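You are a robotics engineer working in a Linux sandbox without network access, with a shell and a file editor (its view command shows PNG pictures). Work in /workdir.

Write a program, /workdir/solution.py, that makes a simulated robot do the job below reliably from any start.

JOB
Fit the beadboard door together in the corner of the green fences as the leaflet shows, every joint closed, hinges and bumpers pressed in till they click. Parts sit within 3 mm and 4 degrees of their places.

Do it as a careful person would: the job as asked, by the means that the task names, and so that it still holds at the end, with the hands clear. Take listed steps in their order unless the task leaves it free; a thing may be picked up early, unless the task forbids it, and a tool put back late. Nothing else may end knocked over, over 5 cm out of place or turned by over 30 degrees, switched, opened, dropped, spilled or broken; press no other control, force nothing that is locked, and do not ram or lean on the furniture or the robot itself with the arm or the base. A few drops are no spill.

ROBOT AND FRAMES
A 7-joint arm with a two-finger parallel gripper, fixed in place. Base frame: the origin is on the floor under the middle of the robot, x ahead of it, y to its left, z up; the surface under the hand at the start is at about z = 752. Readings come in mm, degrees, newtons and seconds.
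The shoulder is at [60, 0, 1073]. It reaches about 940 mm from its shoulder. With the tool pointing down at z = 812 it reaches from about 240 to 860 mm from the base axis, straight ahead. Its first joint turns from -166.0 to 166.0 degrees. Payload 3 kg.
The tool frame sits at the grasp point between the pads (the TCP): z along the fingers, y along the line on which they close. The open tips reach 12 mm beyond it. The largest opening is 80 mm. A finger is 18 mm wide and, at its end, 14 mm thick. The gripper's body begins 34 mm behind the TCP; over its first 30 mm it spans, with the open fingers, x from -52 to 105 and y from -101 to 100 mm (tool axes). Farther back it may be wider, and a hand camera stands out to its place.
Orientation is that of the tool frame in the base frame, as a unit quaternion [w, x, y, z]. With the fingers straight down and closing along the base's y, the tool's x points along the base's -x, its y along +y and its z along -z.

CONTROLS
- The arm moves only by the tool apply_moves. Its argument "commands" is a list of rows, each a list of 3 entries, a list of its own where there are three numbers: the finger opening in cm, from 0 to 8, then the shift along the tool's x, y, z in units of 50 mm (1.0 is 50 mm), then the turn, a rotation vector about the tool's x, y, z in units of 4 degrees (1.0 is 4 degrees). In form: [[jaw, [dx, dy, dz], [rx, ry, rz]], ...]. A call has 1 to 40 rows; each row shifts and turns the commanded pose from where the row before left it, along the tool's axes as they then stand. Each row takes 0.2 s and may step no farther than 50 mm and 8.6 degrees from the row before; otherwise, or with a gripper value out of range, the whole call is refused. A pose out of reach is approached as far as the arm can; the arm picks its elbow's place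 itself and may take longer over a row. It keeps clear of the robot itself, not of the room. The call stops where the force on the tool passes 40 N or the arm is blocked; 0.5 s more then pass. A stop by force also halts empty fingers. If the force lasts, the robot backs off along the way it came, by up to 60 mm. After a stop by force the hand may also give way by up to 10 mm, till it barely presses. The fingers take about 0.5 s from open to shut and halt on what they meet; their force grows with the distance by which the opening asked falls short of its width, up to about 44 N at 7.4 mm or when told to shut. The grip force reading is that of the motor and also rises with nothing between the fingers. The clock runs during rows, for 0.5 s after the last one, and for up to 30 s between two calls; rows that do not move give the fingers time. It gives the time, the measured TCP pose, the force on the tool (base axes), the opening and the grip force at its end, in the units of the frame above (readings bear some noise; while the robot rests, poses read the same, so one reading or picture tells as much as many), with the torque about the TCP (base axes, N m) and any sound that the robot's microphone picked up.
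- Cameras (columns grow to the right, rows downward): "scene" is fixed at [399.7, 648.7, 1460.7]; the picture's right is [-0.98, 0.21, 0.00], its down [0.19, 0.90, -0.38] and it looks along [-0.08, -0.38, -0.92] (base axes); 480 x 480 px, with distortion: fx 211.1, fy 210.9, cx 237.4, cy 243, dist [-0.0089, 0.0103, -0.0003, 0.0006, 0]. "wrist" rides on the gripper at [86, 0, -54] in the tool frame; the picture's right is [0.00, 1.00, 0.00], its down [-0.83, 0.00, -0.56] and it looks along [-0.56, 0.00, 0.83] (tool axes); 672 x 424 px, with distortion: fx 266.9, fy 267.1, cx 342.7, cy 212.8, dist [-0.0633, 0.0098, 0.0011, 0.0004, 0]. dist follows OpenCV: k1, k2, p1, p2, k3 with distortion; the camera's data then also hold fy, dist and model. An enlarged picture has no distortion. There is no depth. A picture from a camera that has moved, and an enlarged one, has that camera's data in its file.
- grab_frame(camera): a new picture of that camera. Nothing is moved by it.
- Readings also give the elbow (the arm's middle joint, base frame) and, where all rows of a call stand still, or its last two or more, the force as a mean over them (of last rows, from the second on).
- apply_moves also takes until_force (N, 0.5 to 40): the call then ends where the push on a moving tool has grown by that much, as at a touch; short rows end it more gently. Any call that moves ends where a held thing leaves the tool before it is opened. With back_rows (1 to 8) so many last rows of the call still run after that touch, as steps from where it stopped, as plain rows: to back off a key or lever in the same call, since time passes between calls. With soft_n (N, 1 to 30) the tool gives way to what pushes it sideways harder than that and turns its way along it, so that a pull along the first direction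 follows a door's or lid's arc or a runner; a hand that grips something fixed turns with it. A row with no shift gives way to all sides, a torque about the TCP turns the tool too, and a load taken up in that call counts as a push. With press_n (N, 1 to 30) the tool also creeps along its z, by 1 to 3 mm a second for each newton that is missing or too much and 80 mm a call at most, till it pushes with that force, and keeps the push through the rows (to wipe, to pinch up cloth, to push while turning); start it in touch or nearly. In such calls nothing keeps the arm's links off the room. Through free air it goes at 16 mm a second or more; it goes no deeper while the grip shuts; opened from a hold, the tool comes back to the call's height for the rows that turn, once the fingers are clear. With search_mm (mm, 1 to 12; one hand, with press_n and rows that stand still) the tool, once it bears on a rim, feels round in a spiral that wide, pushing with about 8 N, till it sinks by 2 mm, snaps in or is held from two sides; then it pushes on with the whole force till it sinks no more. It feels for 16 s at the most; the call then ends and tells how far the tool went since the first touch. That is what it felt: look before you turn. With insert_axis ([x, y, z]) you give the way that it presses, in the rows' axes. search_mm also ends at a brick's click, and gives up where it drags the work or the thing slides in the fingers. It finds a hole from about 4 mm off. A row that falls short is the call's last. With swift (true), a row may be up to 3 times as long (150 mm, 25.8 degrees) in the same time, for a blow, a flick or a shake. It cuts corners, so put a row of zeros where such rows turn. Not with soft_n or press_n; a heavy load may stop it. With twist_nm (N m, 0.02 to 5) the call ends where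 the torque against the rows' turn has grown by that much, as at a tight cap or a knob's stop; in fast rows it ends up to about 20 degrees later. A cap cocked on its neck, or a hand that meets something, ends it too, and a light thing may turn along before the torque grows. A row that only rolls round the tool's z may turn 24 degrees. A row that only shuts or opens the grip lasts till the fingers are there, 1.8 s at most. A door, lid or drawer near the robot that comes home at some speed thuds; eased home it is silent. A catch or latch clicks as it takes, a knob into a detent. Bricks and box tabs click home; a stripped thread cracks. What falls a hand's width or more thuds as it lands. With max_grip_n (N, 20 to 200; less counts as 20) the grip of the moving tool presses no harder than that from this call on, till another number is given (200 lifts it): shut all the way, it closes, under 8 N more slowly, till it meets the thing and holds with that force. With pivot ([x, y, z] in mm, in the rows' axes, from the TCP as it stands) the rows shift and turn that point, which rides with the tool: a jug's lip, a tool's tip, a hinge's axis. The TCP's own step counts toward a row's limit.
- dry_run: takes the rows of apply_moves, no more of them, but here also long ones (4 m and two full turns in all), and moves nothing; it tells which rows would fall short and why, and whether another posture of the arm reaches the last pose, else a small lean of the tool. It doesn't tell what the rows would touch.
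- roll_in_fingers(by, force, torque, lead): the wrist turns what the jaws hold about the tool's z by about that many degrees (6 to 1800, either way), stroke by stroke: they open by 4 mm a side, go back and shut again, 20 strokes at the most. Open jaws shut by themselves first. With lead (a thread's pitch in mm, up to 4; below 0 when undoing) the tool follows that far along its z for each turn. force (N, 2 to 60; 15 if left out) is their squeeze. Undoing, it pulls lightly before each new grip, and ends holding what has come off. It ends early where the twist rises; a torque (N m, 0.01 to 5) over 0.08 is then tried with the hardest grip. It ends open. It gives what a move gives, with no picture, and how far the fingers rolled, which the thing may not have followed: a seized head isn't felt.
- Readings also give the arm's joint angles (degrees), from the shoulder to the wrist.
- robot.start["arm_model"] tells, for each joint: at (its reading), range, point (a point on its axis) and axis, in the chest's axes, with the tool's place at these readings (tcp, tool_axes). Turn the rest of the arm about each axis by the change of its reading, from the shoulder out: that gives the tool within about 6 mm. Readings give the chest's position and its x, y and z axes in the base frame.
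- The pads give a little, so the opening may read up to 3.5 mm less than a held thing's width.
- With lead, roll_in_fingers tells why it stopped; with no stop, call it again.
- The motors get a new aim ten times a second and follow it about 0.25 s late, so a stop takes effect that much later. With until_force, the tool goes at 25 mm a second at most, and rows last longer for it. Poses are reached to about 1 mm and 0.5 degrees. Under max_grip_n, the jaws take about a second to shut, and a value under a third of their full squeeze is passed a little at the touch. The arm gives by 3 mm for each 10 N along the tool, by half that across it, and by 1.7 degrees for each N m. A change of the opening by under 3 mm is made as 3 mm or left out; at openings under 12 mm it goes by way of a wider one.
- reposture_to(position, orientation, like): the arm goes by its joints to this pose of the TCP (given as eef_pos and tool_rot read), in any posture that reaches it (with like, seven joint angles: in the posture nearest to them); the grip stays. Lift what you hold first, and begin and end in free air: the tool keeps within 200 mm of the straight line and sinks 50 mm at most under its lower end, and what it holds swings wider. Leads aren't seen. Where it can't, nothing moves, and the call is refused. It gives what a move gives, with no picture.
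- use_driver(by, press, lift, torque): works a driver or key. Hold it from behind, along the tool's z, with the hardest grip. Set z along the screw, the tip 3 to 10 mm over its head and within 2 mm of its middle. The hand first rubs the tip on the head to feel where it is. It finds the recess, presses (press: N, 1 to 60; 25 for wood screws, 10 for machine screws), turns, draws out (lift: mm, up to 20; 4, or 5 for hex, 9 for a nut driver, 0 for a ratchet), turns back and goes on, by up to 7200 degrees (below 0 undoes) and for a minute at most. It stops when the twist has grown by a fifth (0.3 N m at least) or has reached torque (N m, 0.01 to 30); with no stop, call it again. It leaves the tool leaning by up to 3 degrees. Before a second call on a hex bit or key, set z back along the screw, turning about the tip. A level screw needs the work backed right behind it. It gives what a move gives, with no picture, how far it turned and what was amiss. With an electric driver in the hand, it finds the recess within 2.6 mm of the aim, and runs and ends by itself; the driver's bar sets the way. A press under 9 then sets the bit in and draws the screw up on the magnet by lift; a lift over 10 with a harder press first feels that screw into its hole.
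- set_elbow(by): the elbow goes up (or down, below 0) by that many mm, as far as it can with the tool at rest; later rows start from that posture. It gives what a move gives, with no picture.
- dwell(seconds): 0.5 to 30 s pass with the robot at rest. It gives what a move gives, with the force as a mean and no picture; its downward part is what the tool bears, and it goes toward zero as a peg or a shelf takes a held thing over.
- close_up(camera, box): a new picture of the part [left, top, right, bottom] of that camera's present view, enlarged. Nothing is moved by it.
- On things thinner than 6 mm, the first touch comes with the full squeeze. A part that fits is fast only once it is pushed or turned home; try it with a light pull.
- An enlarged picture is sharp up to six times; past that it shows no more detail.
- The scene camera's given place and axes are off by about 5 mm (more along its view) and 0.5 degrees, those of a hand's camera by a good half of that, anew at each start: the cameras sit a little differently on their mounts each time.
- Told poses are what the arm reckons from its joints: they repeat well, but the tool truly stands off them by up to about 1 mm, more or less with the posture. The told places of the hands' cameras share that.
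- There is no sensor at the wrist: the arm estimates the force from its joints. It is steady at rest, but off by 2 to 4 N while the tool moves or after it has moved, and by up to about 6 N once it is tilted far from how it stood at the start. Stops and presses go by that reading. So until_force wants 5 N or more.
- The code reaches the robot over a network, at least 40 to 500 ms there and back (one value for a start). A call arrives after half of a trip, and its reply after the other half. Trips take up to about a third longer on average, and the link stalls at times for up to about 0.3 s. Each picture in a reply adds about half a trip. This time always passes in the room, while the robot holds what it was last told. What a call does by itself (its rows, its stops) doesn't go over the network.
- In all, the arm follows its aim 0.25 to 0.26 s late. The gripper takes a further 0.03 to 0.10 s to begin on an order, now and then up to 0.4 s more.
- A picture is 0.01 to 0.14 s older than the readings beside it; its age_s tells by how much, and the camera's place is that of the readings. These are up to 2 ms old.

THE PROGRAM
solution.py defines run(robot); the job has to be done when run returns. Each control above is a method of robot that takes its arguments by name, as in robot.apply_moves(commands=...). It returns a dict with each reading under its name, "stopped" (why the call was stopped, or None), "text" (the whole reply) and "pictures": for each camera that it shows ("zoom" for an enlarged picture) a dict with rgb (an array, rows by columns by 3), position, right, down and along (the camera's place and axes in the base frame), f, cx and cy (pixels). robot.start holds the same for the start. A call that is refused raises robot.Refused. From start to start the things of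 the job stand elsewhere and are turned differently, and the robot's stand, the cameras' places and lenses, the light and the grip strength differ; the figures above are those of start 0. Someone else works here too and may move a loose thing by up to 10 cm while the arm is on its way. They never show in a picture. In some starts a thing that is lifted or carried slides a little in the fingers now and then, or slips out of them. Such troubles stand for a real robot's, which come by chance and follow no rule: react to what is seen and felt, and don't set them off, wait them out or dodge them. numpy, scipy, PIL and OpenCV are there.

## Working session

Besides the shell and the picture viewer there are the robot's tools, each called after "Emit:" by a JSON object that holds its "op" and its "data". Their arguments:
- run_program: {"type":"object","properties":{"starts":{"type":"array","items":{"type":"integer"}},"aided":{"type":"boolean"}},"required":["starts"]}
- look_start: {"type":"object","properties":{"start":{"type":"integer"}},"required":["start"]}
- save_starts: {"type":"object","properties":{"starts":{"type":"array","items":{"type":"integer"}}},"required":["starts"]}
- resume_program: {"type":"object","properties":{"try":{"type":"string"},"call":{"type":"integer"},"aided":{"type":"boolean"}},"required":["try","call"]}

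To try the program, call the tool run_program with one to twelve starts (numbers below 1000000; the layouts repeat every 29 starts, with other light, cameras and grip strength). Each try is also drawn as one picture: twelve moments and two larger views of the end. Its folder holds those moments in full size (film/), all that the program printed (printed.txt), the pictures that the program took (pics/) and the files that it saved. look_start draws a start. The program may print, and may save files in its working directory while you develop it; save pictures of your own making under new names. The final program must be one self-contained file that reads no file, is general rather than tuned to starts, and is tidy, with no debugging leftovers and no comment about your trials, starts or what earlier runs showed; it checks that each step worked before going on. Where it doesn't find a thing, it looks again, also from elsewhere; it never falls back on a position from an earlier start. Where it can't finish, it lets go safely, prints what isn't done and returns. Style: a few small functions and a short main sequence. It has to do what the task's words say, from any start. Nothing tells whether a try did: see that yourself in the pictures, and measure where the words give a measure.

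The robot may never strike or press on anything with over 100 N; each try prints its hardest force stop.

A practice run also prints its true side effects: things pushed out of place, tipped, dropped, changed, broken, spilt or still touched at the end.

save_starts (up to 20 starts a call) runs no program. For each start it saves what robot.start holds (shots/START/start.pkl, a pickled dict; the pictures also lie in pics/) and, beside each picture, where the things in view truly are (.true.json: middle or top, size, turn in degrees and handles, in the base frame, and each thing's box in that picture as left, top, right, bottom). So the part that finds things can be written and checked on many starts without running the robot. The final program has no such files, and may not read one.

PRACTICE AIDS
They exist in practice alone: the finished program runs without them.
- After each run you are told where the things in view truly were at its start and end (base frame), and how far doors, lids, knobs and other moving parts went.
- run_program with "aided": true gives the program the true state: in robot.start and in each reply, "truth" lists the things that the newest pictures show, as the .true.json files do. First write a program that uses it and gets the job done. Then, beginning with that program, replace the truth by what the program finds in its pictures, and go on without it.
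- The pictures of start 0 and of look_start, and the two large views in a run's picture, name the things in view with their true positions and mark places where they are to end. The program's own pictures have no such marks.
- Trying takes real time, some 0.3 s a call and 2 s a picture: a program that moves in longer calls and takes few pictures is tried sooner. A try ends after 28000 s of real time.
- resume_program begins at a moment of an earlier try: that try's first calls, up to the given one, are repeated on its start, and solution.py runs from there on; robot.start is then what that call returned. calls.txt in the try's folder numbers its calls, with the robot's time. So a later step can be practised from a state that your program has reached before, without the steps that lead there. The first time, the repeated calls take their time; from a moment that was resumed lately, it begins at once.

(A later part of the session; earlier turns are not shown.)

```bash
cd /workdir && cat src/vision.py src/bench.py
```

```text
# ---------------------------------------------------------------- shapes

def block(x0, x1, y0, y1, z0, z1):
    return np.array(list(itertools.product((x0, x1), (y0, y1), (z0, z1))), float)


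def rod(x, y, *rings):
    """The corners of a round body along z, given as (radius, z) rings."""
    return np.array([(x, y, z) + radius * unit(angle) for radius, z in rings for angle in range(0, 360, 15)])


def ring(x, y, z, radius):
    points = rod(x, y, (radius, z + 0.05))
    return np.vstack([points, points[:1]])


class Solid:
    """A convex body."""

    def __init__(self, corners):
        self.corners, self.hull = corners, ConvexHull(corners)
        self.planes = self.hull.equations[np.unique(self.hull.equations.round(4), axis=0, return_index=True)[1]]

    def gap(self, points):
        """How far the points lie outside (below 0: inside)."""
        return (points @ self.planes[:, :3].T + self.planes[:, 3]).max(-1)

    def hides(self, points, eye):
        height = points @ self.planes[:, :3].T + self.planes[:, 3] + 0.03
        rate = (eye - points) @ self.planes[:, :3].T
        crossing = -height / np.where(np.abs(rate) < 1e-9, 1e-9, rate)
        return np.where(rate < 0, crossing, 0).max(1).clip(0) < np.where(rate >= 0, crossing, 1).min(1).clip(max=1)

    def edges(self):
        """(start, end, one face's normal, the other's) for each edge."""
        normals = self.hull.equations[:, :3]
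        for face, (corners, others) in enumerate(zip(self.hull.simplices, self.hull.neighbors)):
            for k, other in enumerate(others):
                if other > face and normals[face] @ normals[other] < 0.9999:
                    yield (*self.corners[np.delete(corners, k)], normals[face], normals[other])


class Shape:
    """What a thing looks like: convex bodies, lines drawn on them, and spots that show its colour."""

    def __init__(self, name, bodies, lines=(), colour=None, spots=((0, 0, 0),), pitch=6.0, period=360):
        self.name, self.colour, self.spots, self.pitch, self.period = name, colour, np.array(spots), pitch, period
        self.solids = [Solid(body) for body in bodies]
        edges = [edge for solid in self.solids for edge in solid.edges()]
        edges += [(a, b, up(1), up(-1)) for line in lines for a, b in zip(line, line[1:])]
        samples = []
        for a, b, one, other in edges:
            length = np.linalg.norm(b - a)
            count = max(1, round(length / pitch))
            samples += [(a + (b - a) * (k + 0.5) / count, (b - a) / length, one, other, [length / count] * 3)
                        for k in range(count)]
        samples = np.array(samples)
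        buried = sum((solid.gap(samples[:, 0]) < 0.01 for solid in self.solids), np.zeros(len(samples))) > 1
        self.points, self.tangents, self.one, self.other, lengths = np.moveaxis(samples[~buried], 1, 0)
        self.lengths = lengths[:, 0]
        self.corners = np.vstack(list(bodies) + list(lines))
        grid = np.array(list(itertools.product(*np.linspace(self.corners.min(0), self.corners.max(0), 12).T)))
        self.core = grid[self.gap(grid) < -1]
        self.size = np.linalg.norm(self.corners[:, :2], axis=1).max()
        self.probes = self.points[::max(1, len(self.points) // 250)]

    def gap(self, points):
        return np.min([np.full(points.shape[:-1], 1e3)] + [solid.gap(points) for solid in self.solids], axis=0)

    def outline(self, frame, eye):
        """Points, tangents and lengths of the edges that show from the eye."""
        eye = frame.inverse()(eye)
        rays = eye - self.points
        shown = np.flatnonzero((rays * self.one).sum(1) * (rays * self.other).sum(1) < 0)
        for solid in self.solids:
            shown = shown[~solid.hides(self.points[shown], eye)]
        return frame(self.points[shown]), self.tangents[shown] @ frame.R.T, self.lengths[shown]


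def spots(xs, ys, z):
    return list(itertools.product(xs, ys, [z]))


def stile(name, holes):
    return Shape(name, [block(-27, 27, -130, 130, 0, 19)], [ring(x, y, 19, radius) for x, y, radius in holes],
                 "brown", spots((-21, 21), range(-120, 121, 30), 19), 2.5)


def hinge(name, frame, colour_spots):
    """The bodies are given upright, with the origin where the cup meets the door's face."""
    bodies = [rod(0, 0, (17.3, -11.5), (17.3, 0)), rod(0, 0, (19, 0), (19, 2)), block(-2.5, 14.5, -31, 31, 0, 2),
              block(-10, 8, -7, 7, 2, 19.5), block(-16.3, -2, -8.5, 8.5, 16, 69.5)]
    bodies += [rod(6, y, (3, -10), (4, -8.5), (4, 0)) for y in (-24, 24)]
    dots = [Frame((-1.2, 0, z), turn("y", 90))(ring(0, 0, 0, 3.75)) for z in (33.8, 55.7)]
    return Shape(name, [frame(body) for body in bodies], [frame(dot) for dot in dots], "grey", frame(colour_spots), 1.5)


def bumper(name, frame, colour_spots):
    """The bodies are given upright, with the origin in the middle of the head."""
    head = rod(0, 0, (6, -3.7), (6.5, -3.3), (6.5, 3.3), (5.2, 4.8))
    stem = rod(0, 0, (1.5, -11.5), (2.4, -10.3), (2.4, -3.7))
    return Shape(name, [frame(head), frame(stem)], [], "black", frame(colour_spots), 0.8)


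# A hinge or a bumper lies with its tail, the end that will be on top, along x.
HINGE_LYING = Frame((-25, 0, 18.3), turn("y", 92.4) @ turn("z", 180))
BUMPER_LYING = Frame((0, 0, 6.5), turn("y", 90) @ turn("z", 180))
HINGE_SPOTS = [(-2, 0, z) for z in range(22, 66, 6)] + [(8, 0, 10), (8, -24, 1), (8, 24, 1), (14, 0, -5)]
BUMPER_SPOTS = [(0, y, z) for y in (-3.5, 0, 3.5) for z in (-1.5, 2)]
CUPS, BUMPER_HOLES = [(-4.5, 75), (-4.5, -75)], [(-13, 112), (-13, -112)]

HINGE_STILE = stile("hinge stile", [(x, y, 17.5) for x, y in CUPS]
                    + [(x + 6, y + side, 4.3) for x, y in CUPS for side in (-24, 24)])
CLOSING_STILE = stile("closing stile", [(x, y, 2.8) for x, y in BUMPER_HOLES])
RAIL = Shape("rail", [block(-27, 27, -86, 86, 0, 19), block(-27, 17, -95, 95, 6.4, 12.6)], [],
             "brown", spots((-21, 21), range(-80, 81, 32), 19), 2.5)
SLAT = Shape("slat", [np.vstack([block(-21.3, 21.3, -75, 75, 0, 11.7), block(-20.4, 20.4, -75, 75, 0, 12.7)]),
                      block(-19.5, 19.5, -84.5, 84.5, 0, 6)], [],
             "white", spots((-15, 15), range(-66, 67, 33), 12.7), 2.5, 180)
FACE_DOWN = Frame(up(12.7), turn("y", 180))
HINGE = hinge("hinge", HINGE_LYING, HINGE_SPOTS)
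BUMPER = bumper("bumper", BUMPER_LYING, BUMPER_SPOTS)
HOLDER = Shape("holder", [block(-20, 20, -45, 45, 0, 16)], [ring(0, y, 16, 2.8) for y in (-22, 22)],
               "wood", spots((-12, 12), (-36, 0, 36), 16), 2.5, 180)
SHEET = np.array([(-210, 25, 49), (-210, 0, 0), (210, 0, 0), (210, 25, 49)], float)
LEAFLET = Shape("leaflet", [], [SHEET], "white", spots(range(-200, 201, 20), [2.5], 5), 3.0)
TENT = Shape("leaflet", [np.array([(x, y, z) for x in (-214, 214) for y, z in ((-6, 0), (135, 277), (199, 0))], float)])
JIG = Shape("jig", [block(*BOARD, 0, BOARD_Z)] + [block(*box, BOARD_Z, FENCE_Z) for box in FENCES]
            + [block(*box, BOARD_Z, STRIP_Z) for box in STRIPS])
PALM = Shape("palm", [block(-32, 32, -102, 102, -104, -34), block(-52, 0, -45, 45, -104, -44.6),
                      block(0, 105, -50, 50, -104, -49), rod(0, 0, (55, -270), (55, -104))], pitch=12.0)


@functools.lru_cache(None)
def fingers(opening, spare=0.0):
    """The two fingers, grown by the spare length."""
    x, y = FINGER_HALF + spare, opening / 2 - spare
    wrist_end = block(-x - 2, x + 2, y + 6, y + 33 + 2 * spare, -35, -34)
    knuckle = block(-x, x, y, y + 15 + 2 * spare, -7, -6)
    tip = block(-x, x, y, y + 13.8 + 2 * spare, TIP - 1, TIP + spare)
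    bodies = [np.vstack([knuckle, end]) * (1, side, 1) for end in (tip, wrist_end) for side in (1, -1)]
    return Shape("fingers", bodies, pitch=3.0)


# ---------------------------------------------------------------- finding things in a picture

EDGE_RANGE = (0.01, 0.06)
ALL_WAYS = 0.3 * np.eye(6).reshape(6, 2, 3)
SLIDES = ALL_WAYS[[0, 1, 5]]


class Thing:
    """A shape at a place, with how well a picture bore that out."""

    def __init__(self, shape, frame, score=0.0):
        self.shape, self.frame, self.score = shape, frame, score

    def gap(self, points):
        return self.shape.gap(self.frame.inverse()(points))

    @property
    def corners(self):
        return self.frame(self.shape.corners)

    @property
    def surroundings(self):
        return np.vstack([self.corners + 8 * unit(way) for way in range(0, 360, 90)])

    def clearance(self, other):
        mine, theirs = self.corners, other.corners
        apart = np.maximum(mine.min(0) - theirs.max(0), theirs.min(0) - mine.max(0)).max()
        if apart > 20:
            return apart
        return min(a.gap(b.frame(b.shape.probes)).min() for a, b in ((self, other), (other, self)))

    def hides(self, points, eye):
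        back = self.frame.inverse()
        return np.any([solid.hides(back(points), back(eye)) for solid in self.shape.solids], axis=0)

    def overlaps(self, other):
        return any((a.gap(b.frame(b.shape.core)) < -1).sum() > 0.25 * len(b.shape.core)
                   for a, b in ((self, other), (other, self)))

    def rivals(self, other):
        """Whether the two cannot both be there, or are readings of the same thing at two heights."""
        apart = np.linalg.norm((self.frame.p - other.frame.p)[:2])
        return ((self.shape is other.shape and apart < max(10, 0.3 * self.shape.size))
                or self.overlaps(other) or self.clearance(other) < -5)

    def moved(self, frame):
        return Thing(self.shape, frame, self.score)


def ramp(value, low, high):
    return np.clip((value - low) / (high - low), 0, 1)


class Sight:
    """The edges and colours of a view, apart from what the hand and other things hide."""

    def __init__(self, view, white, blockers):
        self.view, self.eye, self.blockers = view, view.camera.p, blockers
        red, green, blue = np.log(cv2.GaussianBlur(view.rgb, (0, 0), 0.8) / white + 0.06).transpose(2, 0, 1)
        self.tones = np.dstack([green, 2 * (red - green), 1.5 * (red - blue)])
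        self.slopes = [cv2.Sobel(self.tones, -1, *axis) / 8 for axis in ((1, 0), (0, 1))]
        brown = ramp(red - green, 0.2, 0.32)
        pale = ramp(red - blue, 0.3, 0.18) * (1 - greenness(view.rgb / white * 200))
        light = np.log(cv2.medianBlur(view.rgb[..., 1].astype(np.uint8), 101) / white[1] + 0.06)
        self.colours = {"brown": brown, "white": pale * ramp(green - light, -0.7, -0.4), "grey": pale,
                        "black": ramp(green, -0.45, -0.75) * ramp(red - blue, 0.35, 0.2),
                        "wood": (1 - brown) * (1 - pale)}

    def past(self, things):
        """This sight, less what these things hide."""
        sight = copy.copy(self)
        sight.blockers = self.blockers + [thing.moved(thing.frame.shifted(up(-1.5))) for thing in things]
        return sight

    def shows(self, points):
        pixels, flat = self.view.project(points), points.reshape(-1, 3)
        shown = ((pixels > 3) & (pixels < np.array(self.view.rgb.shape[1::-1]) - 4)).all(-1).ravel()
        for thing in self.blockers:
            shown[shown] = ~thing.hides(flat[shown], self.eye)
        return shown.reshape(points.shape[:-1])

    def edge_strength(self, pixels, normals):
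        """How steeply the tones change across an edge with these normals, less how they change along it."""
        gx, gy = (self.view.sample(slope, pixels) for slope in self.slopes)
        nx, ny = normals[..., :1], normals[..., 1:]
        return np.maximum(np.linalg.norm(gx * nx + gy * ny, axis=-1) - np.linalg.norm(gy * nx - gx * ny, axis=-1), 0)

    def support(self, pixels, normals, slack):
        """From 0 to 1 for each pixel: whether an edge runs there, give or take the slack."""
        strength = self.edge_strength(pixels[:, None] + normals[:, None] * slack * np.c_[-1:2], normals[:, None])
        return ramp(strength.max(1), *EDGE_RANGE)

    def project_edges(self, points, tangents):
        """The pixels, normals and scales of bits of edges."""
        pixels = self.view.project(points)
        along = self.view.project(points + 0.2 * tangents) - pixels
        scale = np.linalg.norm(along, axis=1) + 1e-9
        return pixels, along[:, ::-1] * (1, -1) / scale[:, None], scale

    def trace(self, shape, frame):
        """The outline's points that show, their pixels and normals, their lengths, and the share that shows."""
        points, tangents, lengths = shape.outline(frame, self.eye)
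        shown = self.shows(points)
        pixels, normals, scale = self.project_edges(points[shown], tangents[shown])
        return points[shown], pixels, normals, lengths[shown] * scale, lengths[shown].sum() / lengths.sum()

    def score(self, shape, frame):
        """From 0 to 1: how much of the outline and of the colour is there."""
        points, pixels, normals, weights, share = self.trace(shape, frame)
        inner = frame(shape.spots)
        inner = inner[self.shows(inner)]
        if len(points) < 12 or not len(inner):
            return 0.0
        support = self.support(pixels, normals, max(0.6, 0.3 * self.magnification(frame.p)))
        return np.average(support, weights=weights) * self.colour_score(shape, inner) * ramp(share, -0.2, 0.6)

    def colour_score(self, shape, points):
        return ramp(self.view.sample(self.colours[shape.colour], self.view.project(points)[None]).mean(), 0, 0.7)

    def ends_score(self, shape, frame):
        """How well a board's ends are borne out, as far as they show; only they tell a slide along its length."""
        points, tangents, _ = shape.outline(frame, self.eye)
        length = frame.R[:, 1]
        across = (np.abs(tangents @ length) < 0.5) & self.shows(points)
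        if across.sum() < 10:
            return 1.0
        pixels, normals, weights = self.project_edges(points[across], tangents[across])
        inner = frame(frame.inverse()(points[across]) * (0.9, 0.93, 1))
        return np.average(self.support(pixels, normals, 1.5), weights=weights) * self.colour_score(shape, inner)

    def magnification(self, point):
        return self.view.focal[0] / np.linalg.norm(point - self.eye)

    def pulls(self, shape, frame, span, moves):
        """For each point of the outline: how the moves shift it, where the picture's edge lies, and a weight."""
        points, pixels, normals, weights, _ = self.trace(shape, frame)
        if len(points) < 12:
            return np.zeros((0, len(moves))), np.zeros(0), np.zeros(0)
        offsets = np.linspace(-span, span, 25)
        strength = self.edge_strength(pixels[:, None] + normals[:, None] * offsets[:, None], normals[:, None])
        merit = np.sqrt(strength) * (1 - 0.4 * (offsets / span) ** 2)
        strength *= np.abs(offsets - offsets[merit.argmax(1), None]) <= max(1.0, span / 12)
        found = np.average(np.broadcast_to(offsets, strength.shape), 1, strength ** 2 + 1e-12)
        shifts = [self.view.project(frame.nudged(*move)(frame.inverse()(points))) - pixels for move in moves]
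        return (shifts * normals).sum(-1).T, found, weights / weights.mean() * ramp(strength.max(1), *EDGE_RANGE)

    def fit(self, shape, frame, doubt, moves=SLIDES, also=()):
        """Moves the shape, from up to `doubt` mm off, till its outline lies on the edges of this and other sights."""
        sights = [self, *also]
        for share in (1, 0.6, 0.35, 0.2, 0.1, 0.1):
            span = max(1.5, doubt * share * self.magnification(frame.p))
            rates, found, weights = map(np.concatenate, zip(*(s.pulls(shape, frame, span, moves) for s in sights)))
            amounts = np.zeros(len(moves))
            for scale in np.geomspace(span, max(0.5, span / 4), 6):
                trusted = rates.T * weights / (1 + ((found - rates @ amounts) / scale) ** 2) ** 2
                amounts = np.linalg.solve(trusted @ rates + 0.02 * np.eye(len(moves)), trusted @ found)
            frame = frame.nudged(*np.tensordot(amounts, moves, 1))
        return Thing(shape, frame, np.mean([sight.score(shape, frame) for sight in sights]))

    def search(self, shape, middle, radius, yaws=None, rest=Frame()):
        """The things of this shape that lie within the radius of the middle and at its height, best first."""
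        pitch, level = shape.pitch, middle[2] + rest(shape.spots)[:, 2].mean()
        cells, margin = int(radius / pitch), int((1.3 * shape.size + 10) / pitch)
        half = (cells + margin) * pitch
        plan = Plan((middle[0] - half, middle[0] + half + 0.1, middle[1] - half, middle[1] + half + 0.1), pitch)
        colour = plan.draw(self.view, self.colours[shape.colour], level)
        if cv2.blur(colour, (9, 9))[margin:-margin, margin:-margin].max() < 0.45:
            return []
        shown = self.shows(plan.points(level))
        colour = np.where(shown, colour, 0.3)
        blur = max(0.01, 0.4 * pitch * self.magnification(middle))
        tones = plan.draw(self.view, cv2.GaussianBlur(self.tones, (0, 0), blur), level)
        gx, gy = (cv2.Sobel(tones, -1, *axis) / 8 for axis in ((1, 0), (0, 1)))
        across = [np.linalg.norm(gx * float(c) + gy * float(s), axis=-1) for c, s, _ in map(unit, np.arange(12) * 15)]
        edges = [np.where(shown, cv2.dilate(ramp(across[k] - across[k - 6], *EDGE_RANGE), np.ones((2, 2))), 0.3)
                 for k in range(12)]

        def cast(points):
            """Where the points seem to lie on the plan, in cells from its middle."""
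            seen = self.eye + (points - self.eye) * ((self.eye[2] - level) / (self.eye[2] - points[:, 2]))[:, None]
            return (seen - middle)[:, :2] / pitch

        def gather(images, places):
            starts = (np.round(places).astype(int) + margin).clip(0, 2 * margin)
            span = 2 * cells + 1
            return sum(image[y:y + span, x:x + span] for image, (x, y) in zip(images, starts)) / len(starts)

        if yaws is None:
            yaws = np.arange(0, 360 if shape.size < 60 else 180, min(15, 140 * pitch / shape.size))
        scores = []
        for yaw in yaws:
            frame = Frame.flat(*middle, yaw) @ rest
            points, tangents, lengths = shape.outline(frame, self.eye)
            picks = np.searchsorted(np.cumsum(lengths), (np.arange(70) + 0.5) / 70 * lengths.sum())
            places = cast(points[picks])
            sides = np.round(bearing((cast(points[picks] + tangents[picks]) - places).T) / 15).astype(int) + 6
            scores.append(gather([edges[side % 12] for side in sides], places + 0.5)
                          * ramp(gather(itertools.repeat(colour), cast(frame(shape.spots))), 0, 0.7))
        best, turns = np.max(scores, 0), np.argmax(scores, 0)
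        peaks = np.argwhere((best == ndimage.maximum_filter(best, 7)) & (best > 0.3))
        found = []
        for row, column in sorted(peaks, key=lambda cell: -best[tuple(cell)])[:5]:
            place = middle + np.array([column - cells, row - cells, 0]) * pitch
            found += [self.fit(shape, Frame.flat(*place, yaws[turns[row, column]] + flip) @ rest, 2.5 * pitch)
                      for flip in ([0, 180] if shape.colour == "brown" else [0])]
        return distinct(found)


def distinct(things):
    """The best-seen things that are no rivals."""
    kept = []
    for thing in sorted(things, key=lambda thing: -thing.score):
        if thing.score > 0.3 and not any(map(thing.rivals, kept)):
            kept.append(thing)
    return kept


# ---------------------------------------------------------------- what lies where, and the ways between

TABLE = (-470, 785, -332, 260)
WALL_X, LANE_X, LANE_Y = -499.0, (-330.0, 600.0), -130.0
BOARD_SHAPES = (HINGE_STILE, CLOSING_STILE, RAIL, SLAT)
LOOSE_SHAPES = (*BOARD_SHAPES, HINGE, BUMPER, HOLDER)
LEAST_SCORE = collections.defaultdict(lambda: 0.7, {HINGE: 0.5, HOLDER: 0.6})
SURVEY = [(-330, -190), (-330, 60), (-90, 60), (-90, -190), (170, 70), (420, 60), (420, -190), (660, -190), (660, 60)]
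OVER_JIG = [(60, -60), (240, -60), (240, -220), (60, -220)]
LEVELS = (0, 6, 12, 19, 25, 31)
HINGE_SLID = Frame((-18, 0, 0))  # how far a hinge may slide out of the fingers and still be held
# Ways to look at a place, the handiest first: (heading from outward, lean, slant).
OVERHEAD = [(90, 26, 0), (0, 26, 0), (135, 26, 0), (180, 26, 0), (0, 10, 20), (180, 34, -20), (0, 0, 30)]
ASIDE = [(90, 0, 30), (-90, 0, 30), (135, 0, 30), (0, 0, 35)]


def resting_poses(shape):
    """How a fallen thing of this shape may come to lie."""
    turns = [np.eye(3)]
    if shape is HINGE:
        turns += [turn("y", 19) @ turn("x", roll) for roll in (90, 180, 270)] + [HINGE_LYING.R.T]
    if shape is BUMPER:
        turns += [turn("y", 90)]
    if shape is SLAT:
        turns += [FACE_DOWN.R]
    return [Frame(up(-(shape.corners @ R[2]).min()), R) for R in turns]


class Workbench:
    """The things on the table, as last seen."""

    def __init__(self, arm, white):
        self.arm, self.white = arm, white
        self.fixed, self.loose, self.built = [Thing(JIG, Frame())], [], []
        self.held = self.missed = None

    def others(self, thing):
        return [other for other in self.fixed + self.built + self.loose if other is not thing]

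    def moving_parts(self, pose, opening, *load):
        hand = [Thing(PALM, pose), Thing(fingers(round(opening)), pose)]
        return hand + [thing.moved(pose @ thing.frame) for thing in load]

    def room(self, parts, ignore=None):
        """The least distance from these parts to the table and the things on it; none is left at the wall."""
        least_x, _, least_z = np.vstack([part.corners for part in parts]).min(0)
        if least_x <= WALL_X:
            return 0
        return min([least_z] + [part.clearance(thing) for part in parts for thing in self.others(ignore)])

    def fits(self, pose, opening, margin, ignore=None):
        return self.arm.within_reach(pose) and self.room(self.moving_parts(pose, opening), ignore) > margin

    def routes(self, goal, margin):
        """Clear ways to the goal, the lowest first: straight across, or by the free lane over the jig."""
        arm, held = self.arm, self.held
        opening, load = (arm.width, [held]) if held else (max(arm.jaw, arm.width), [])
        if held and held.shape is HINGE:
            load.append(held.moved(held.frame @ HINGE_SLID))
        for rise in (0, 12, 25, 40, 55, 70, 90, 130, 200, 280):
            ends = [pose.at(max(pose.p[2], min(arm.aim.p[2], goal.p[2]) + rise)) for pose in (arm.aim, goal)]
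            lane = [Frame((np.clip(end.p[0], *LANE_X), LANE_Y, end.p[2]), end.R) for end in ends]
            for route in (ends, [ends[0], *lane, ends[1]]):
                poses = [pose for a, b in zip(route, route[1:]) for pose in arm.between(a, b, 18)]
                if (all(map(arm.within_reach, poses))
                        and all(self.room(self.moving_parts(pose, opening, *load)) > margin for pose in poses)):
                    yield route + [goal]

    def travel(self, goal, then=()):
        """Goes to the goal clear of everything, if it can go on from there, and tells whether it arrived."""
        arm = self.arm
        for margin in (11, 25, 40):
            routes = itertools.islice(self.routes(goal, margin), 4)
            route = next((route for route in routes if arm.can_follow(*route, *then)), None)
            if not route:
                return False
            stopped = arm.move(*route, step=30 if self.held else 45, rest=2)
            if self.held and arm.width < 5:
                return False
            if not stopped:
                return True
        return False

    def go_over(self, point, distance, ways=OVERHEAD):
        """Brings the camera to a view of the point, and tells whether it found one."""
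        for heading, lean, slant in ways:
            pose = camera_pose(point, self.arm.outward(point) + heading, distance, lean, slant)
            if self.fits(pose, OPEN, 12) and self.travel(pose):
                if self.fits(pose, OPEN, 45):
                    self.arm.straighten()
                return True
        return False

    def look(self, focus=None):
        """What the hand camera sees; with a focus, a close-up of those points, which must follow a plain look."""
        view = self.arm.picture() if focus is None else self.arm.enlarge(focus)
        return Sight(view, self.white, self.fixed[1:] + [Thing(fingers(round(self.arm.width), 1.5), self.arm.pose)])

    def find_leaflet(self):
        for x in (100, 250, -50):
            self.arm.move(camera_pose(np.array([x, -230.0, 0]), 90, 390, -5, 0), rest=2)
            sight = self.look()
            found = distinct([thing for middle in (-50.0, 150.0, 350.0)
                              for thing in sight.search(LEAFLET, np.array([middle, 170, 0]), 130, range(-30, 31, 2))])
            if found and found[0].score > 0.8:
                self.fixed.append(Thing(TENT, found[0].frame))
                return
        raise Trouble("the leaflet is not in sight, so the arm cannot keep clear of it")

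    def confirm(self, thing):
        """The thing as a close-up shows it, its way round included."""
        sight = self.look(thing.surroundings)
        turns = range(0, 360, 30) if thing.shape is BUMPER else range(0, thing.shape.period, 180)
        fits = [sight.fit(thing.shape, thing.frame @ Frame.flat(0, 0, 0, yaw), 3) for yaw in turns]
        return max(fits, key=lambda fit: fit.score)

    def plausible(self, thing):
        return (inside(*thing.frame.p[:2], [TABLE]) and thing.corners[:, 2].min() > -5
                and not any(map(thing.overlaps, self.fixed + self.built)))

    def over_the_frame(self, thing):
        """The share of a brown thing that is over the fitted stiles and rails, whose edges may pass for its own."""
        below = thing.frame(thing.shape.spots) * (1, 1, 0) + up(DOOR_Z - 3)
        alike = [other for other in self.built if other.shape.colour == thing.shape.colour == "brown"]
        return np.any([other.gap(below) < 0 for other in alike], axis=0).mean()

    def keep(self, things):
        self.loose = distinct([thing for thing in things if thing.score > LEAST_SCORE[thing.shape]])

    def scan(self, middle, radius=140):
        """Looks at a square of the table from above, and renews what is known of it."""
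        self.arm.jaw, middle = OPEN, middle * (1, 1, 0)
        if self.go_over(middle, 400):
            sight = self.look()
            known = [thing for thing in self.loose if np.abs(thing.frame.p - middle)[:2].max() < radius - 25]
            found = [sight.fit(thing.shape, thing.frame, 3) for thing in known]
            found += [thing for shape in LOOSE_SHAPES for thing in sight.search(shape, middle, radius)]
            found = [self.confirm(thing) for thing in distinct(filter(self.plausible, found)) if thing.score > 0.5]
            self.keep([thing for thing in self.loose if thing not in known] + found)

    def seek(self, shape, middle, radius=110):
        """Looks from two sides for a thing that has fallen, and so may lie askew or on top of others."""
        area, sights = middle * (1, 1, 0) + rod(0, 0, (radius + shape.size, 15)), []
        for ways in (OVERHEAD, ASIDE):
            if self.go_over(area.mean(0), 320, ways):
                self.look()
                sights.append(self.look(area))
        guesses = [thing for sight in sights[:1] for level, rest in itertools.product(LEVELS, resting_poses(shape))
                   for thing in sight.search(shape, area.mean(0) + up(level - 15), radius, rest=rest)]
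        level = [sights[0].fit(shape, thing.frame, 5, SLIDES, sights[1:]) for thing in guesses]
        for doubt in (12, 4):
            guesses = [sights[0].fit(shape, thing.frame, doubt, ALL_WAYS, sights[1:]) for thing in guesses]
        for thing in level + guesses:  # the less likely ways to lie have to fit clearly better
            askew, upside_down = thing in guesses, thing.frame.R[2, 2] < -0.9
            thing.score *= (1 - 0.07 * askew) * (1 - 0.05 * upside_down) * (1 - 0.15 * self.over_the_frame(thing))
        self.keep(self.loose + list(filter(self.plausible, level + guesses)))

    def look_for(self, lost):
        """Looks round the place of a loose thing that is no longer there."""
        self.loose.remove(lost)
        self.scan(lost.frame.p)
        self.seek(lost.shape, lost.frame.p)

    def survey(self):
        for x, y in SURVEY:
            self.scan(np.array([x, y, 0.0]))

    def find(self, shape):
        """The loose things of this shape; while none is known, the jig and the table are searched anew."""
        seek = functools.partial(self.seek, shape)
        searches = [(self.scan, (x + 50, y + 40)) for x, y in SURVEY] + [(seek, place) for place in OVER_JIG + SURVEY]
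        for search, place in searches:
            things = [thing for thing in self.loose if thing.shape is shape]
            if things:
                return things
            search(np.array([*place, 0.0]), 140)
        raise Trouble(f"no {shape.name} is to be found")

    def still_there(self, thing, doubt=5):
        """Renews a loose thing's place from where the hand is. If it has gone, looks round for it."""
        sight = self.look().past(self.others(thing))
        for moves in (SLIDES, ALL_WAYS):
            seen = sight.fit(thing.shape, thing.frame, doubt + 1, moves)
            if (seen.score > LEAST_SCORE[thing.shape] - 0.05 and np.linalg.norm(seen.frame.p - thing.frame.p) < doubt
                    and (thing.shape not in BOARD_SHAPES or sight.ends_score(thing.shape, seen.frame) > 0.45)):
                thing.frame, thing.score = seen.frame, max(thing.score, seen.score)
                return True
        missed, self.missed = self.missed, thing
        if missed and missed.shape is thing.shape and np.linalg.norm(missed.frame.p - thing.frame.p) < 2:
            return True  # it has been found at this very place since, so the view from here is merely poor
        self.look_for(thing)
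        return False
```

```bash
cd /workdir && cat src/hands.py tmp/dbg.py
```

```text
# ---------------------------------------------------------------- taking, dragging, putting down and pushing

# Where a shape can be held: the place, the heading there, the width, how far the jaws may be askew, and a cost.
Handle = collections.namedtuple("Handle", "place way width twists rolls cost")
Grasp = collections.namedtuple("Grasp", "cost margin pose held opening width")
STRAIGHT, SKEW, ANY, TILT = (0,), (0, -20, 20), (0, -20, 20, -40, 40), (0, -10, 10)
STILE_HANDLES = [Handle((0, y, 0), 90, 54, STRAIGHT, TILT, abs(y) / 3) for y in (0, -20, 20, -40, 40)]
HANDLES = {
    HINGE_STILE: STILE_HANDLES,
    CLOSING_STILE: STILE_HANDLES,
    RAIL: [Handle((0, y, 0), 90, 54, STRAIGHT, TILT, abs(y) / 4) for y in (0, -20, 20, -40, 40, -60, 60)],
    SLAT: [Handle((0, y, 0), 90, 42.4, STRAIGHT, STRAIGHT, abs(y) / 5) for y in (0, -20, 20, -40, 40, -60, 60)],
    HINGE: [Handle((x, 0, 0), 0, 17.6, SKEW, TILT, x / 2 - 6) for x in (12, 22, 32)]
           + [Handle((-27, 0, 13), 0, 62, STRAIGHT, TILT, 25)]
           + [Handle((-29, y, 15), 90, 13, SKEW, TILT, 30) for y in (-27, 27)],
    BUMPER: [Handle((x, 0, 0), 0, 12, ANY, STRAIGHT, abs(x)) for x in (0, -6, 6)]
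            + [Handle((-3, y, 0), 90, 15, ANY, STRAIGHT, 12 + abs(y)) for y in (0, -6, 6)],
}
# To turn a fitting over: the hand's lean before and after, and its headings from the fitting's tail.
TUMBLES = {HINGE: (35, -45, SKEW), BUMPER: (-25, 50, range(0, 360, 45))}
TURNING_PLACES = [Frame.flat(170, -263, BOARD_Z, yaw) @ FACE_DOWN for yaw in (90, -90)]
HOVER, DRAG_OPENING = 26.0, 14


def with_tips_at(pose, height, opening):
    """The pose, raised or lowered till the fingers' lowest corner is at this height."""
    return pose.shifted(up(height - pose(fingers(round(opening)).corners)[:, 2].min()))


@functools.lru_cache(None)
def grasps_of(shape, tips):
    """Every way of holding the shape with the fingertips that high above its underside, the plainest first."""
    leans = (0, -10, 10, -20, 20) if shape.size > 60 else (0, -15, 15, -25, 25, 35, 45)
    faces, grasps = [Frame(), FACE_DOWN] if shape is SLAT else [Frame()], []
    for face, handle, side, lean in itertools.product(faces, HANDLES[shape], (0, 180), leans):
        place = face @ Frame.flat(*handle.place, handle.way + side)
        square = place @ with_tips_at(tool_pose((0, 0, 0), 0, lean), tips, OPEN)
        for twist, roll, spare in itertools.product(handle.twists, handle.rolls if tips < 5 else STRAIGHT, (14, 7)):
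            opening = min(OPEN, round(handle.width + spare + 0.35 * abs(twist)))
            pose = place @ with_tips_at(tool_pose((0, 0, 0), twist, lean, roll), 1.2 if roll else tips, opening)
            cost = handle.cost + (abs(lean) + abs(twist) + 14 - spare) / 2 + 2 * abs(roll)
            grasps += [Grasp(cost + extra, margin, pose, Thing(shape, square.inverse()), opening, handle.width)
                       for extra, margin in ((0, 4.0), (12, 0.9))]
    return sorted(grasps, key=lambda grasp: grasp.cost)


def free_grasps(bench, thing, tips, targets, shift=0, limit=np.inf):
    """(grasp, target) where the hand has reach and room both at the thing, so shifted, and at the target."""
    shifted = thing.moved(thing.frame.shifted(shift))
    for grasp in itertools.takewhile(lambda grasp: grasp.cost < limit, grasps_of(thing.shape, tips)):
        pose = shifted.frame @ grasp.pose
        if (pose.R[2, 2] < -0.5 and bench.fits(pose.shifted(up(grasp.margin - 0.9)), grasp.opening, grasp.margin, thing)
                and bench.fits(pose, grasp.opening, -1, thing)
                and all(part.clearance(shifted) > 0.5 for part in bench.moving_parts(pose, grasp.opening))):
            for target in targets:
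                if bench.fits(target @ grasp.held.frame.inverse(), grasp.width + 6, 0.3, thing):
                    yield grasp, target


def dragging_poses(bench, thing):
    """Hand poses with the fingertips on top of the thing, the plainest first."""
    for handle, inward in itertools.product(HANDLES[thing.shape], (0, 10)):
        outward = bench.arm.outward(thing.frame.p)
        spot = thing.frame(handle.place) - inward * unit(outward)
        column = spot + np.outer(np.arange(0, 45, 0.5), up(1))
        solid = column[thing.gap(column) < 0]
        for heading, lean in ((90, 0), (0, 0), (0, -20), (180, 20), (180, 35), (180, 45)) if len(solid) else ():
            yield with_tips_at(tool_pose(spot, outward + heading, lean), solid[-1, 2], DRAG_OPENING)


def plan_drag(bench, thing, tips, targets):
    """The hand's pose and the shortest shift that brings the thing to where it is easy to take."""
    poses = [pose for pose in dragging_poses(bench, thing) if bench.fits(pose, DRAG_OPENING, 2, thing)][:12]
    ways = list(bench.arm.outward(thing.frame.p) + 180 + np.array(sorted(range(-160, 181, 20), key=abs)))
    for length in (30, 45, 60, 80, 100, 125, 150, 180, 220) if poses else ():
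        for way in list(ways):
            shift = length * unit(way)
            slid = [thing.moved(thing.frame.shifted(share * shift + up(3))) for share in (0.5, 1)]
            if bench.room(slid, thing) < 1.5 or not inside(*slid[1].corners.T[:2], [TABLE]).all():
                ways.remove(way)
            elif all(any(free_grasps(bench, thing, tips, targets, share * shift, limit))
                     for share, limit in ((1, 12), (0.6, 25))):
                for pose in poses:
                    if all(bench.fits(pose.shifted(shift * k / 4), DRAG_OPENING, 2, thing) for k in range(1, 5)):
                        return thing, pose, shift
    return None


def drag(bench, thing, pose, shift):
    arm = bench.arm
    arm.jaw = DRAG_OPENING
    if not bench.travel(pose.shifted(up(HOVER))) or not bench.still_there(thing):
        return
    if not arm.move(pose.shifted(up(3)), until_force=7, step=5):
        arm.move(pose.shifted(up(-3)), until_force=6, step=1)
        pressed = arm.pose.shifted(up(-1.8))
        arm.move(pressed, pressed.shifted(shift), step=5, rest=2)
    arm.rise(HOVER)
    thing.frame = thing.frame.shifted(shift / 2)
    bench.look_for(thing)


def grip(bench, thing, grasp, feel=0.0):
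    """Goes down round the thing from the hovering place and shuts the fingers on it.

    With a length to feel, the fingers go that much deeper, to find the surface that it lies on."""
    arm, pose = bench.arm, thing.frame @ grasp.pose
    arm.move(pose.shifted(up(HOVER - 3)))
    touched = (arm.move(pose.shifted(up(4)), until_force=8, step=4)
               or arm.move(pose.shifted(up(-feel)), until_force=6, step=1.2))
    if arm.pose.p[2] < pose.p[2] + 2.5:
        if touched:
            arm.move(arm.pose.shifted(up(1.3)))
        arm.move(jaw=0, rest=5)
        if abs(arm.width - grasp.width) < 5:
            bench.loose.remove(thing)
            bench.held = grasp.held
            return True
        arm.move(jaw=grasp.opening, rest=3)
    arm.rise(HOVER)
    bench.look_for(thing)
    return False


def try_grasp(bench, thing, grasp, feel=0.0):
    """Goes to the thing, checks that it is still there and grips it; tells whether it is held."""
    pose = thing.frame @ grasp.pose
    bench.arm.jaw = grasp.opening
    return (bench.travel(pose.shifted(up(HOVER)), then=[pose]) and bench.still_there(thing)
            and grip(bench, thing, grasp, feel))


def grasp_at(thing, pose, opening, width):
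    return Grasp(0, 0, thing.frame.inverse() @ pose, thing.moved(pose.inverse() @ thing.frame), opening, width)


def turn_fitting(bench, thing):
    """Takes a fitting that lies the wrong way up with the hand tilted, and sets it on the door tilted the other way."""
    (before, after, twists), handle = TUMBLES[thing.shape], HANDLES[thing.shape][0]
    spot, opening = thing.frame(handle.place + up(7)), handle.width + 16
    for twist, heading in itertools.product(twists, (0, 90, 180)):
        pose = with_tips_at(tool_pose(spot, thing.frame.yaw + twist, before), thing.corners[:, 2].min() + 2, opening)
        grasp, end = grasp_at(thing, pose, opening, handle.width), tool_pose(JIG_MIDDLE, heading, after)
        lowest = min(part.corners[:, 2].min() for part in bench.moving_parts(end, opening, grasp.held))
        end = end.shifted(up(DOOR_Z + 1 - lowest))
        if bench.fits(pose, opening, -1, thing) and bench.fits(end, opening, 0, thing):
            if try_grasp(bench, thing, grasp) and (thing := lay(bench, end @ grasp.held.frame)):
                bench.look_for(thing)
            return True
    return False


def turn_slat(bench, thing):
    """Brings a slat that lies face down to a free place; there stands it on end and swings it down in the fingers."""
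    arm, middle = bench.arm, TURNING_PLACES[0].p
    if np.linalg.norm(thing.frame.p - middle) > 8 or abs(wrap(thing.frame.yaw - 90, 180)) > 5:
        grasp, target = next(free_grasps(bench, thing, 1.5, TURNING_PLACES), (None, None))
        if grasp and try_grasp(bench, thing, grasp):
            lay(bench, target)
        return grasp is not None
    foot = thing.frame.at(BOARD_Z).p + (78, 0, 0)
    grasp = grasp_at(thing, with_tips_at(tool_pose(foot - (3, 0, 0), 0, 50), BOARD_Z + 1, 54), 54, 42.4)
    if try_grasp(bench, thing, grasp) and carry(bench, tool_pose(foot + (-20, 0, 180), 0, -45) @ grasp.held.frame):
        arm.move(arm.aim.shifted(up(-35)), until_force=7, step=3)
        radius = np.linalg.norm(arm.pose.p - foot) - 2
        arc = [tool_pose(foot + turn("y", -angle) @ up(radius), 0, min(0, angle - 55)) for angle in range(8, 85, 4)]
        arm.move(*arc, until_force=25, step=5)
        thing = let_go(bench, 12)
        thing.frame = TURNING_PLACES[0]
        bench.look_for(thing)
    return True


TURNERS = {HINGE: turn_fitting, BUMPER: turn_fitting, SLAT: turn_slat}


def take(bench, shape, tips, targets):
    """Picks up the handiest loose thing of this shape, and returns the target that the grasp suits."""
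    misses = looks = 0
    for _ in range(20):
        things = bench.find(shape)
        things = [thing for thing in things if thing.frame.p[2] > 4] or things
        plans = [(*plan, thing) for thing in things
                 for plan in itertools.islice(free_grasps(bench, thing, tips, targets), misses + 1)]
        if misses < min(len(plans), 6):
            grasp, target, thing = sorted(plans, key=lambda plan: plan[0].cost)[misses]
            if try_grasp(bench, thing, grasp):
                return target
            misses += 1
        elif shape in TURNERS and things[0].frame.R[2, 2] < 0.5 and TURNERS[shape](bench, things[0]):
            misses = looks = 0
        elif plan := next(filter(None, (plan_drag(bench, thing, tips, targets) for thing in things)), None):
            drag(bench, *plan)
            misses = looks = 0
        elif looks < 3:
            bench.look_for(things[0])
            misses, looks = 0, looks + 1
        else:
            break
    raise Trouble(f"the {shape.name} could not be picked up")


def released(bench):
    """What was held, now a loose thing where the hand last had it."""
    thing, bench.held = bench.held.moved(bench.arm.pose @ bench.held.frame), None
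    bench.loose.append(thing)
    return thing


def let_go(bench, spare=6):
    arm, thing = bench.arm, released(bench)
    arm.move(arm.pose.shifted(up(0.8)))
    arm.move(jaw=arm.width + spare, rest=3)
    arm.rise(HOVER)
    return thing


def carry(bench, place):
    """Brings what is held to that place, and tells whether it is still held. If not, looks for it."""
    arm, pose = bench.arm, place @ bench.held.frame.inverse()
    arrived = bench.travel(pose) or (arm.width > 5 and bench.go_over(JIG_MIDDLE, 330) and bench.travel(pose))
    if arm.width < 5:
        bench.look_for(released(bench))
    elif not arrived:
        raise Trouble(f"there is no way to carry the {bench.held.shape.name}")
    return bench.held is not None


def lay(bench, target):
    """Lays what is held at the target, and returns it if it is then seen there."""
    arm, pose = bench.arm, target @ bench.held.frame.inverse()
    if carry(bench, target.shifted(up(HOVER))):
        if not arm.move(pose.shifted(up(5)), until_force=7, step=4):
            arm.move(pose.shifted(up(-3)), until_force=6, step=1.5)
        thing = let_go(bench)
        thing.frame = target
        if bench.still_there(thing, 8):
            return thing
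    return None


def bring(bench, shape, tips, targets):
    """Lays a loose thing of this shape at one of the targets, and returns it as it is seen there."""
    for _ in range(8):
        thing = lay(bench, take(bench, shape, tips, targets))
        if thing:
            return thing
    raise Trouble(f"the {shape.name} could not be laid down")


def pushing_poses(bench, thing, slot, heading, opening, tips):
    """(opening, the hand's pose at the end of the push, the run-up) for the pushes that have room to begin."""
    way, across = unit(heading), unit(heading + 90)
    rear, home = ((frame(thing.shape.corners) @ way).min() for frame in (thing.frame, slot))
    beside, run_up = thing.frame.at(0).p, max(home - rear, 0) + 7
    quarter = np.ptp(thing.corners @ across) / 4
    for gap, side in ((opening, 0), (0, 0), (0, -quarter), (0, quarter)):
        spot = beside + (home - FINGER_HALF - beside @ way) * way + side * across
        ends = [with_tips_at(tool_pose(spot, heading, 0, roll), tips, gap) for roll in (0, -6, 6, -12, 12, -18, 18)]
        end = max(ends, key=lambda end: min(6, bench.room([Thing(PALM, end.shifted(-k * way)) for k in (0, run_up)])))
        if bench.fits(end.shifted(-run_up * way), gap, -1, thing):
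            yield gap, end, run_up


def push(bench, thing, slot, heading, opening, force, tips):
    """Slides the thing along the heading with the fingers' sides, till it is home or held up.

    Tells whether the fingers got behind it."""
    arm, way = bench.arm, unit(heading)
    for arm.jaw, end, run_up in pushing_poses(bench, thing, slot, heading, opening, tips):
        start, near, eased = (end.shifted(-length * way) for length in (run_up, 9, 12))
        if not bench.travel(start.shifted(up(HOVER))):
            continue
        blocked = arm.move(start, until_force=8, step=2.5)
        if not blocked:
            pause = [near, near, eased, eased] if run_up > 20 else []  # lets a slat that hangs off the strips tip flat
            if not arm.move(*pause, end.shifted(-3 * way), until_force=force, step=4):
                arm.move(end.shifted((4 + 0.6 * force) * way), until_force=force, step=1.5)
            short = (end.p - arm.pose.p) @ way
            thing.frame = thing.frame.shifted((run_up - 7 - short) * way)
            arm.move(end.shifted(-(short + 4) * way), rest=1)
        arm.rise(HOVER)
        if not blocked:
            return True
    return False


# ---- debug
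import pickle, time, traceback
LOG=open('log.txt','w',buffering=1)
def log(*a): print(*[np.round(x,1) if isinstance(x,(np.ndarray,float)) else x for x in a],file=LOG)
np.set_printoptions(suppress=True)
class Tap:
    def __init__(s,r): s.r=r; s.start=r.start; s.Refused=r.Refused; s.last=None; s.n=0
    def __getattr__(s,k):
        def f(**kw):
            try: r=getattr(s.r,k)(**kw)
            except s.Refused as e: log('NOTE refused',k,str(e)[:200]); raise
            finally: s.n+=1
            if 'truth' in r and k in('grab_frame','close_up'): s.now=r['truth']
            if k in('grab_frame','close_up'): s.last=r['pictures']
            if k=='dry_run' and 'would fall short' in r: s.why=str(r['would fall short'])[:110]
            return r
        return f
def st(arm,tag):
    r=arm.reading
    log(tag,'n',arm.robot.n,'p',arm.pose.p.round(),'a',tool_angles(arm.pose).round(),'F',arm.force.round(),'w',arm.width,'J',np.round(r['joint angles']))
_mv=Arm.move
def _move(self,*g,**k):
    s=_mv(self,*g,**k)
    if s and 'as much as was asked' not in s: st(self,'!!STOP '+s[:50])
    snd=[l for l in self.reading['text'].split('\n') if 'heard' in l]
    if snd: log('   SOUND',snd)
    return s
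Arm.move=_move
_str=Arm.straighten
def _straight(a):
    j=np.round(a.reading['joint angles']); _str(a); k=np.round(a.reading['joint angles'])
    if abs(j[2])>55 or abs(k[2])>35: log('NOTE straighten',j,k)
Arm.straighten=_straight
def fs(f):
    t=np.degrees(np.arccos(min(1,f.R[2,2]))); return '(%.1f %.1f %.1f y%.1f%s)'%(*f.p,f.yaw,' t%.0f'%t if t>.5 else '')
def true_near(arm,t):
    T=getattr(arm.robot,'now',None)
    if not T: return ''
    k=t.shape.name.split()[-1]; c=[(arm.bench.inverse()(x['centre']),wrap(x['yaw']-arm.bench.yaw),x['tilt']) for x in T if x['name'].endswith(k)]
    if not c: return 'T?'
    p,y,tl=min(c,key=lambda c:np.linalg.norm(c[0]-t.frame.p)); return 'T(%.1f %.1f %.1f y%.0f t%.0f)'%(*p,y,tl)
def wrapf(owner,name,pre=None,post=None):
    f=owner[name] if isinstance(owner,dict) else getattr(owner,name)
    def g(*a,**k):
        if pre: pre(*a,**k)
        r=f(*a,**k)
        if post: post(r,*a,**k)
        return r
    if isinstance(owner,dict): owner[name]=g
    else: setattr(owner,name,g)
G=globals(); FITS=[]; NS=[0]; SIGHTS=[]
def snap(sight,things,tag):
    v=sight.view; im=v.rgb.astype(np.uint8).copy()
    for t in things:
        P,_,_=t.shape.outline(t.frame,v.camera.p)
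        for u in v.project(P):
            if 0<=u[0]<im.shape[1]-1 and 0<=u[1]<im.shape[0]-1: im[int(u[1]+.5),int(u[0]+.5)]=(0,255,255)
    NS[0]+=1; cv2.imwrite('ov_%03d_%s.jpg'%(NS[0],tag.replace(' ','_')),im[:,:,::-1],[1,92])
def _pf(r,s,*a,**k): FITS.append((s,r)); del FITS[:-2]
wrapf(Sight,'fit',post=_pf)
def _pl(r,b,*a): SIGHTS.append((r,list(b.arm.robot.last.values())[0],b.arm.pose,b.arm.width)); del SIGHTS[:-3]
wrapf(Workbench,'look',post=_pl)
def near(b,m,r=150): return ['%s %.2f %s'%(t.shape.name,t.score,fs(t.frame)) for t in b.loose if np.abs(t.frame.p-m)[:2].max()<r]
def _lf(b,t):
    if getattr(b,'_st',None):
        s,r=FITS[-2]; log('  NOT there',r.shape.name,'score %.2f'%r.score,fs(r.frame),'%.2f'%FITS[-1][1].score,'was',b._st,true_near(b.arm,r)); snap(s,[r],'gone'); b._st=None
    else: log('  LOST',t.shape.name,fs(t.frame))
wrapf(Workbench,'look_for',pre=_lf)
wrapf(Workbench,'scan',post=lambda r,b,m,*a: getattr(b,'_surveyed',0) and log('  scan',m.round(),near(b,m)))
def pack(b):
    T=lambda L:[(t.shape.name,t.frame.p,t.frame.R,t.score) for t in L]
    return dict(bench=(b.arm.bench.p,b.arm.bench.R),mount=(b.arm.mount.p,b.arm.mount.R),white=b.white,fixed=T(b.fixed),loose=T(b.loose),built=T(b.built))
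def pics(idx): return [(SIGHTS[i][1],(SIGHTS[i][2].p,SIGHTS[i][2].R),SIGHTS[i][3]) for i in idx]
def _sk0(b,sh,m,*a): b._t=time.process_time(); b._pk=pack(b)
def _sk(r,b,sh,m,*a):
    L=[t for t in b.loose if t.shape is sh and np.abs(t.frame.p-m)[:2].max()<170]
    log('  SEEK',sh.name,m.round(),['%.2f %s %s'%(t.score,fs(t.frame),true_near(b.arm,t)) for t in L] or true_near(b.arm,Thing(sh,Frame(m))),'cpu %d'%(time.process_time()-b._t),'n',b.arm.robot.n)
    for i in (-3,-1): snap(SIGHTS[i][0],L,'seek')
    pickle.dump(dict(b._pk,pics=pics((-3,-1)),shape=sh.name,middle=m,truth=getattr(b.arm.robot,'now',None)),open('seek_%d.pkl'%b.arm.robot.n,'wb'))
wrapf(Workbench,'seek',_sk0,_sk)
def _ps(r,b,*a):
    b._surveyed=1; c=collections.Counter(t.shape.name for t in b.loose)
    log('survey n',b.arm.robot.n,'' if [c[s.name] for s in LOOSE_SHAPES[:6]]==[1,1,2,4,2,2] else 'NOTE %s'%dict(c),'; '.join('%s %.2f %s'%(t.shape.name[:9],t.score,t.frame.p[:2].round()) for t in b.loose[::-1]+b.fixed[1:]))
wrapf(Workbench,'survey',post=_ps)
def _s0(b,t,*a,**k): b._st=fs(t.frame)
def _s1(r,b,t,*a,**k):
    if r: s,f=FITS[-1]; log('  there',t.shape.name,'%.2f'%f.score,b._st,'->',fs(t.frame),true_near(b.arm,t)); snap(s,[f],t.shape.name)
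    b._st=None
wrapf(Workbench,'still_there',_s0,_s1)
def _tr(r,b,g,*a,**k):
    if not r and not (b.held and b.arm.width<5): log('  travel FAILED',g.p.round(),tool_angles(g).round(),'from',b.arm.aim.p.round(),getattr(b.arm.robot,'why',''))
    b.arm.robot.why=''
wrapf(Workbench,'travel',post=_tr)
def state(b,tag):
    pickle.dump(pack(b),open('state_%d.pkl'%b.arm.robot.n,'wb'))
    log('==',tag,'n',b.arm.robot.n,'t',b.arm.reading['time_s'])
def _pu0(b,t,*a): b._f=t.frame
def _pu(r,b,t,s,h,*a): log('  push',h,'%.1f'%((s.p-t.frame.p)@unit(h)) if t.frame is not b._f else 'none' if t.shape is RAIL and len(b.built)>7 else 'NOTE none')
wrapf(G,'push',_pu0,_pu)
def _g0(b,t,g,*a): log('  grip cost %d'%g.cost,tool_angles(t.frame@g.pose).round())
wrapf(G,'grip',_g0,lambda r,b,t,g,*a: r or log('  grip False'))
wrapf(G,'drag',pre=lambda b,t,p,s: log('  drag',t.shape.name,fs(t.frame),tool_angles(p).round(),s.round()))
wrapf(G,'plan_drag',post=lambda r,b,t,*a: r or log('  NOTE no drag',t.shape.name,fs(t.frame)))
wrapf(G,'let_go',pre=lambda b,*a,**k: log('  let go',fs(b.arm.pose@b.held.frame),'w',b.arm.width))
wrapf(G,'measure',post=lambda r,b,T,S,*a: [log('  measured',r,t.shape.name,'%.2f'%t.score,fs(t.frame),true_near(b.arm,t)) for t in T])
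wrapf(G,'fit_board',pre=lambda b,bd,*a: state(b,bd.name))
wrapf(G,'fit_fitting',pre=lambda b,f,*a: state(b,f.shape.name))
wrapf(G,'close_joints',pre=lambda b: state(b,'close'),post=lambda r,b: log('DONE'))
wrapf(G,'give_up',pre=lambda a,b: (log('Trouble',traceback.format_exc()[-300:]),b and state(b,'gave up')))
def _lu(r,b,f):
    s,h=FITS[-1]; nom=b.arm.pose@b.held.frame; snap(s,[h],'lineup')
    log('  sits',r,'%.2f'%h.score,h.frame(f.lying.p)-nom(f.lying.p),Rotation.from_matrix(h.frame.R@nom.R.T).as_rotvec(True),'w',b.arm.width)
wrapf(G,'sits_true',post=_lu)
def _en(arm,seated,entry):
    mv=Arm.move; T=[]
    def m(a,*g,**k):
        s=mv(a,*g,**k)
        if k.get('until_force')==6: T.append(round(float(a.pose.p[2]-seated.p[2]),1))
        return s
    Arm.move=m
    r=_enter(arm,seated,entry); Arm.move=mv
    log('  enter',r,len(T)-1,T[:12],'at',arm.pose.p-seated.p,'F',arm.force); return r
_enter=enter; enter=_en
wrapf(G,'press',post=lambda r,b,s: log('  clicked',r))
for _s in list(TURNERS): wrapf(TURNERS,_s,lambda b,t: log('  NOTE turn over',fs(t.frame)),lambda r,b,t: r or log('  NOTE no turn'))
RESUME=None; DROPS=0; RNG=None
def _c0(b,place):
    global RNG
    RNG=RNG or np.random.default_rng(int(abs(b.arm.bench.p[0])*1000))
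    p=DROPS[b.held.shape.name] if isinstance(DROPS,dict) else DROPS
    b.arm.robot.drop=RNG.random() if RNG.random()<p else None
    b._w=b.arm.width
wrapf(G,'carry',_c0)
def _am(s,commands,**k):
    f=Tap.__getattr__(s,'apply_moves'); d=s.__dict__.pop('drop',None)
    if d is None: return f(commands=commands,**k)
    n=max(1,int(d*(len(commands)-2))); rows=[[min(8,s.wide/10+1.2) if i>=n else c[0],c[1],c[2]] for i,c in enumerate(commands[:n+2])]
    f(commands=rows); r=f(commands=[[0,[0,0,0],[0,0,0]]]*5); r['stopped']='FORCED drop %d/%d'%(n,len(commands)); return r
Tap.apply_moves=_am
wrapf(G,'carry',lambda b,p: setattr(b.arm.robot,'wide',b.arm.width))
def _resume(arm):
    D=pickle.load(open('/workdir/runs/%s/state_%d.pkl'%RESUME,'rb')); arm.bench=Frame(*D['bench']); arm.mount=Frame(*D['mount']); arm.robot.n=RESUME[1]
    b=Workbench(arm,D['white']); S={s.name:s for s in LOOSE_SHAPES+(TENT,JIG)}; b._surveyed=1
    T=lambda L:[Thing(S[n],Frame(p,R),s) for n,p,R,s in L]
    b.fixed,b.loose,b.built=T(D['fixed']),T(D['loose']),T(D['built'])
    skip=[len(b.built)]
    def sk(f):
        def g(*a):
            if skip[0]: skip[0]-=1
            else: f(*a)
        return g
    G['_fb'],G['_ff']=sk(G['_fb']),sk(G['_ff'])
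    return b
_fb,_ff=fit_board,fit_fitting
def fit_board(*a): _fb(*a)
def fit_fitting(*a): _ff(*a)
_su=set_up
def set_up(arm): return _resume(arm) if RESUME else _su(arm)
_run=run
def _dog(*a): raise KeyError('cpu watchdog')
def run(robot):
    import signal,resource
    try: signal.signal(signal.SIGVTALRM,_dog); signal.setitimer(signal.ITIMER_VIRTUAL,500)
    except Exception as e: log('NOTE no watchdog',e); resource.setrlimit(resource.RLIMIT_CPU,(700,700))
    try: _run(Tap(robot))
    except Exception: log(traceback.format_exc()[-600:]); print(traceback.format_exc()[-100:])
    log('cpu',time.process_time(),'MB',resource.getrusage(resource.RUSAGE_SELF).ru_maxrss//1024)
```

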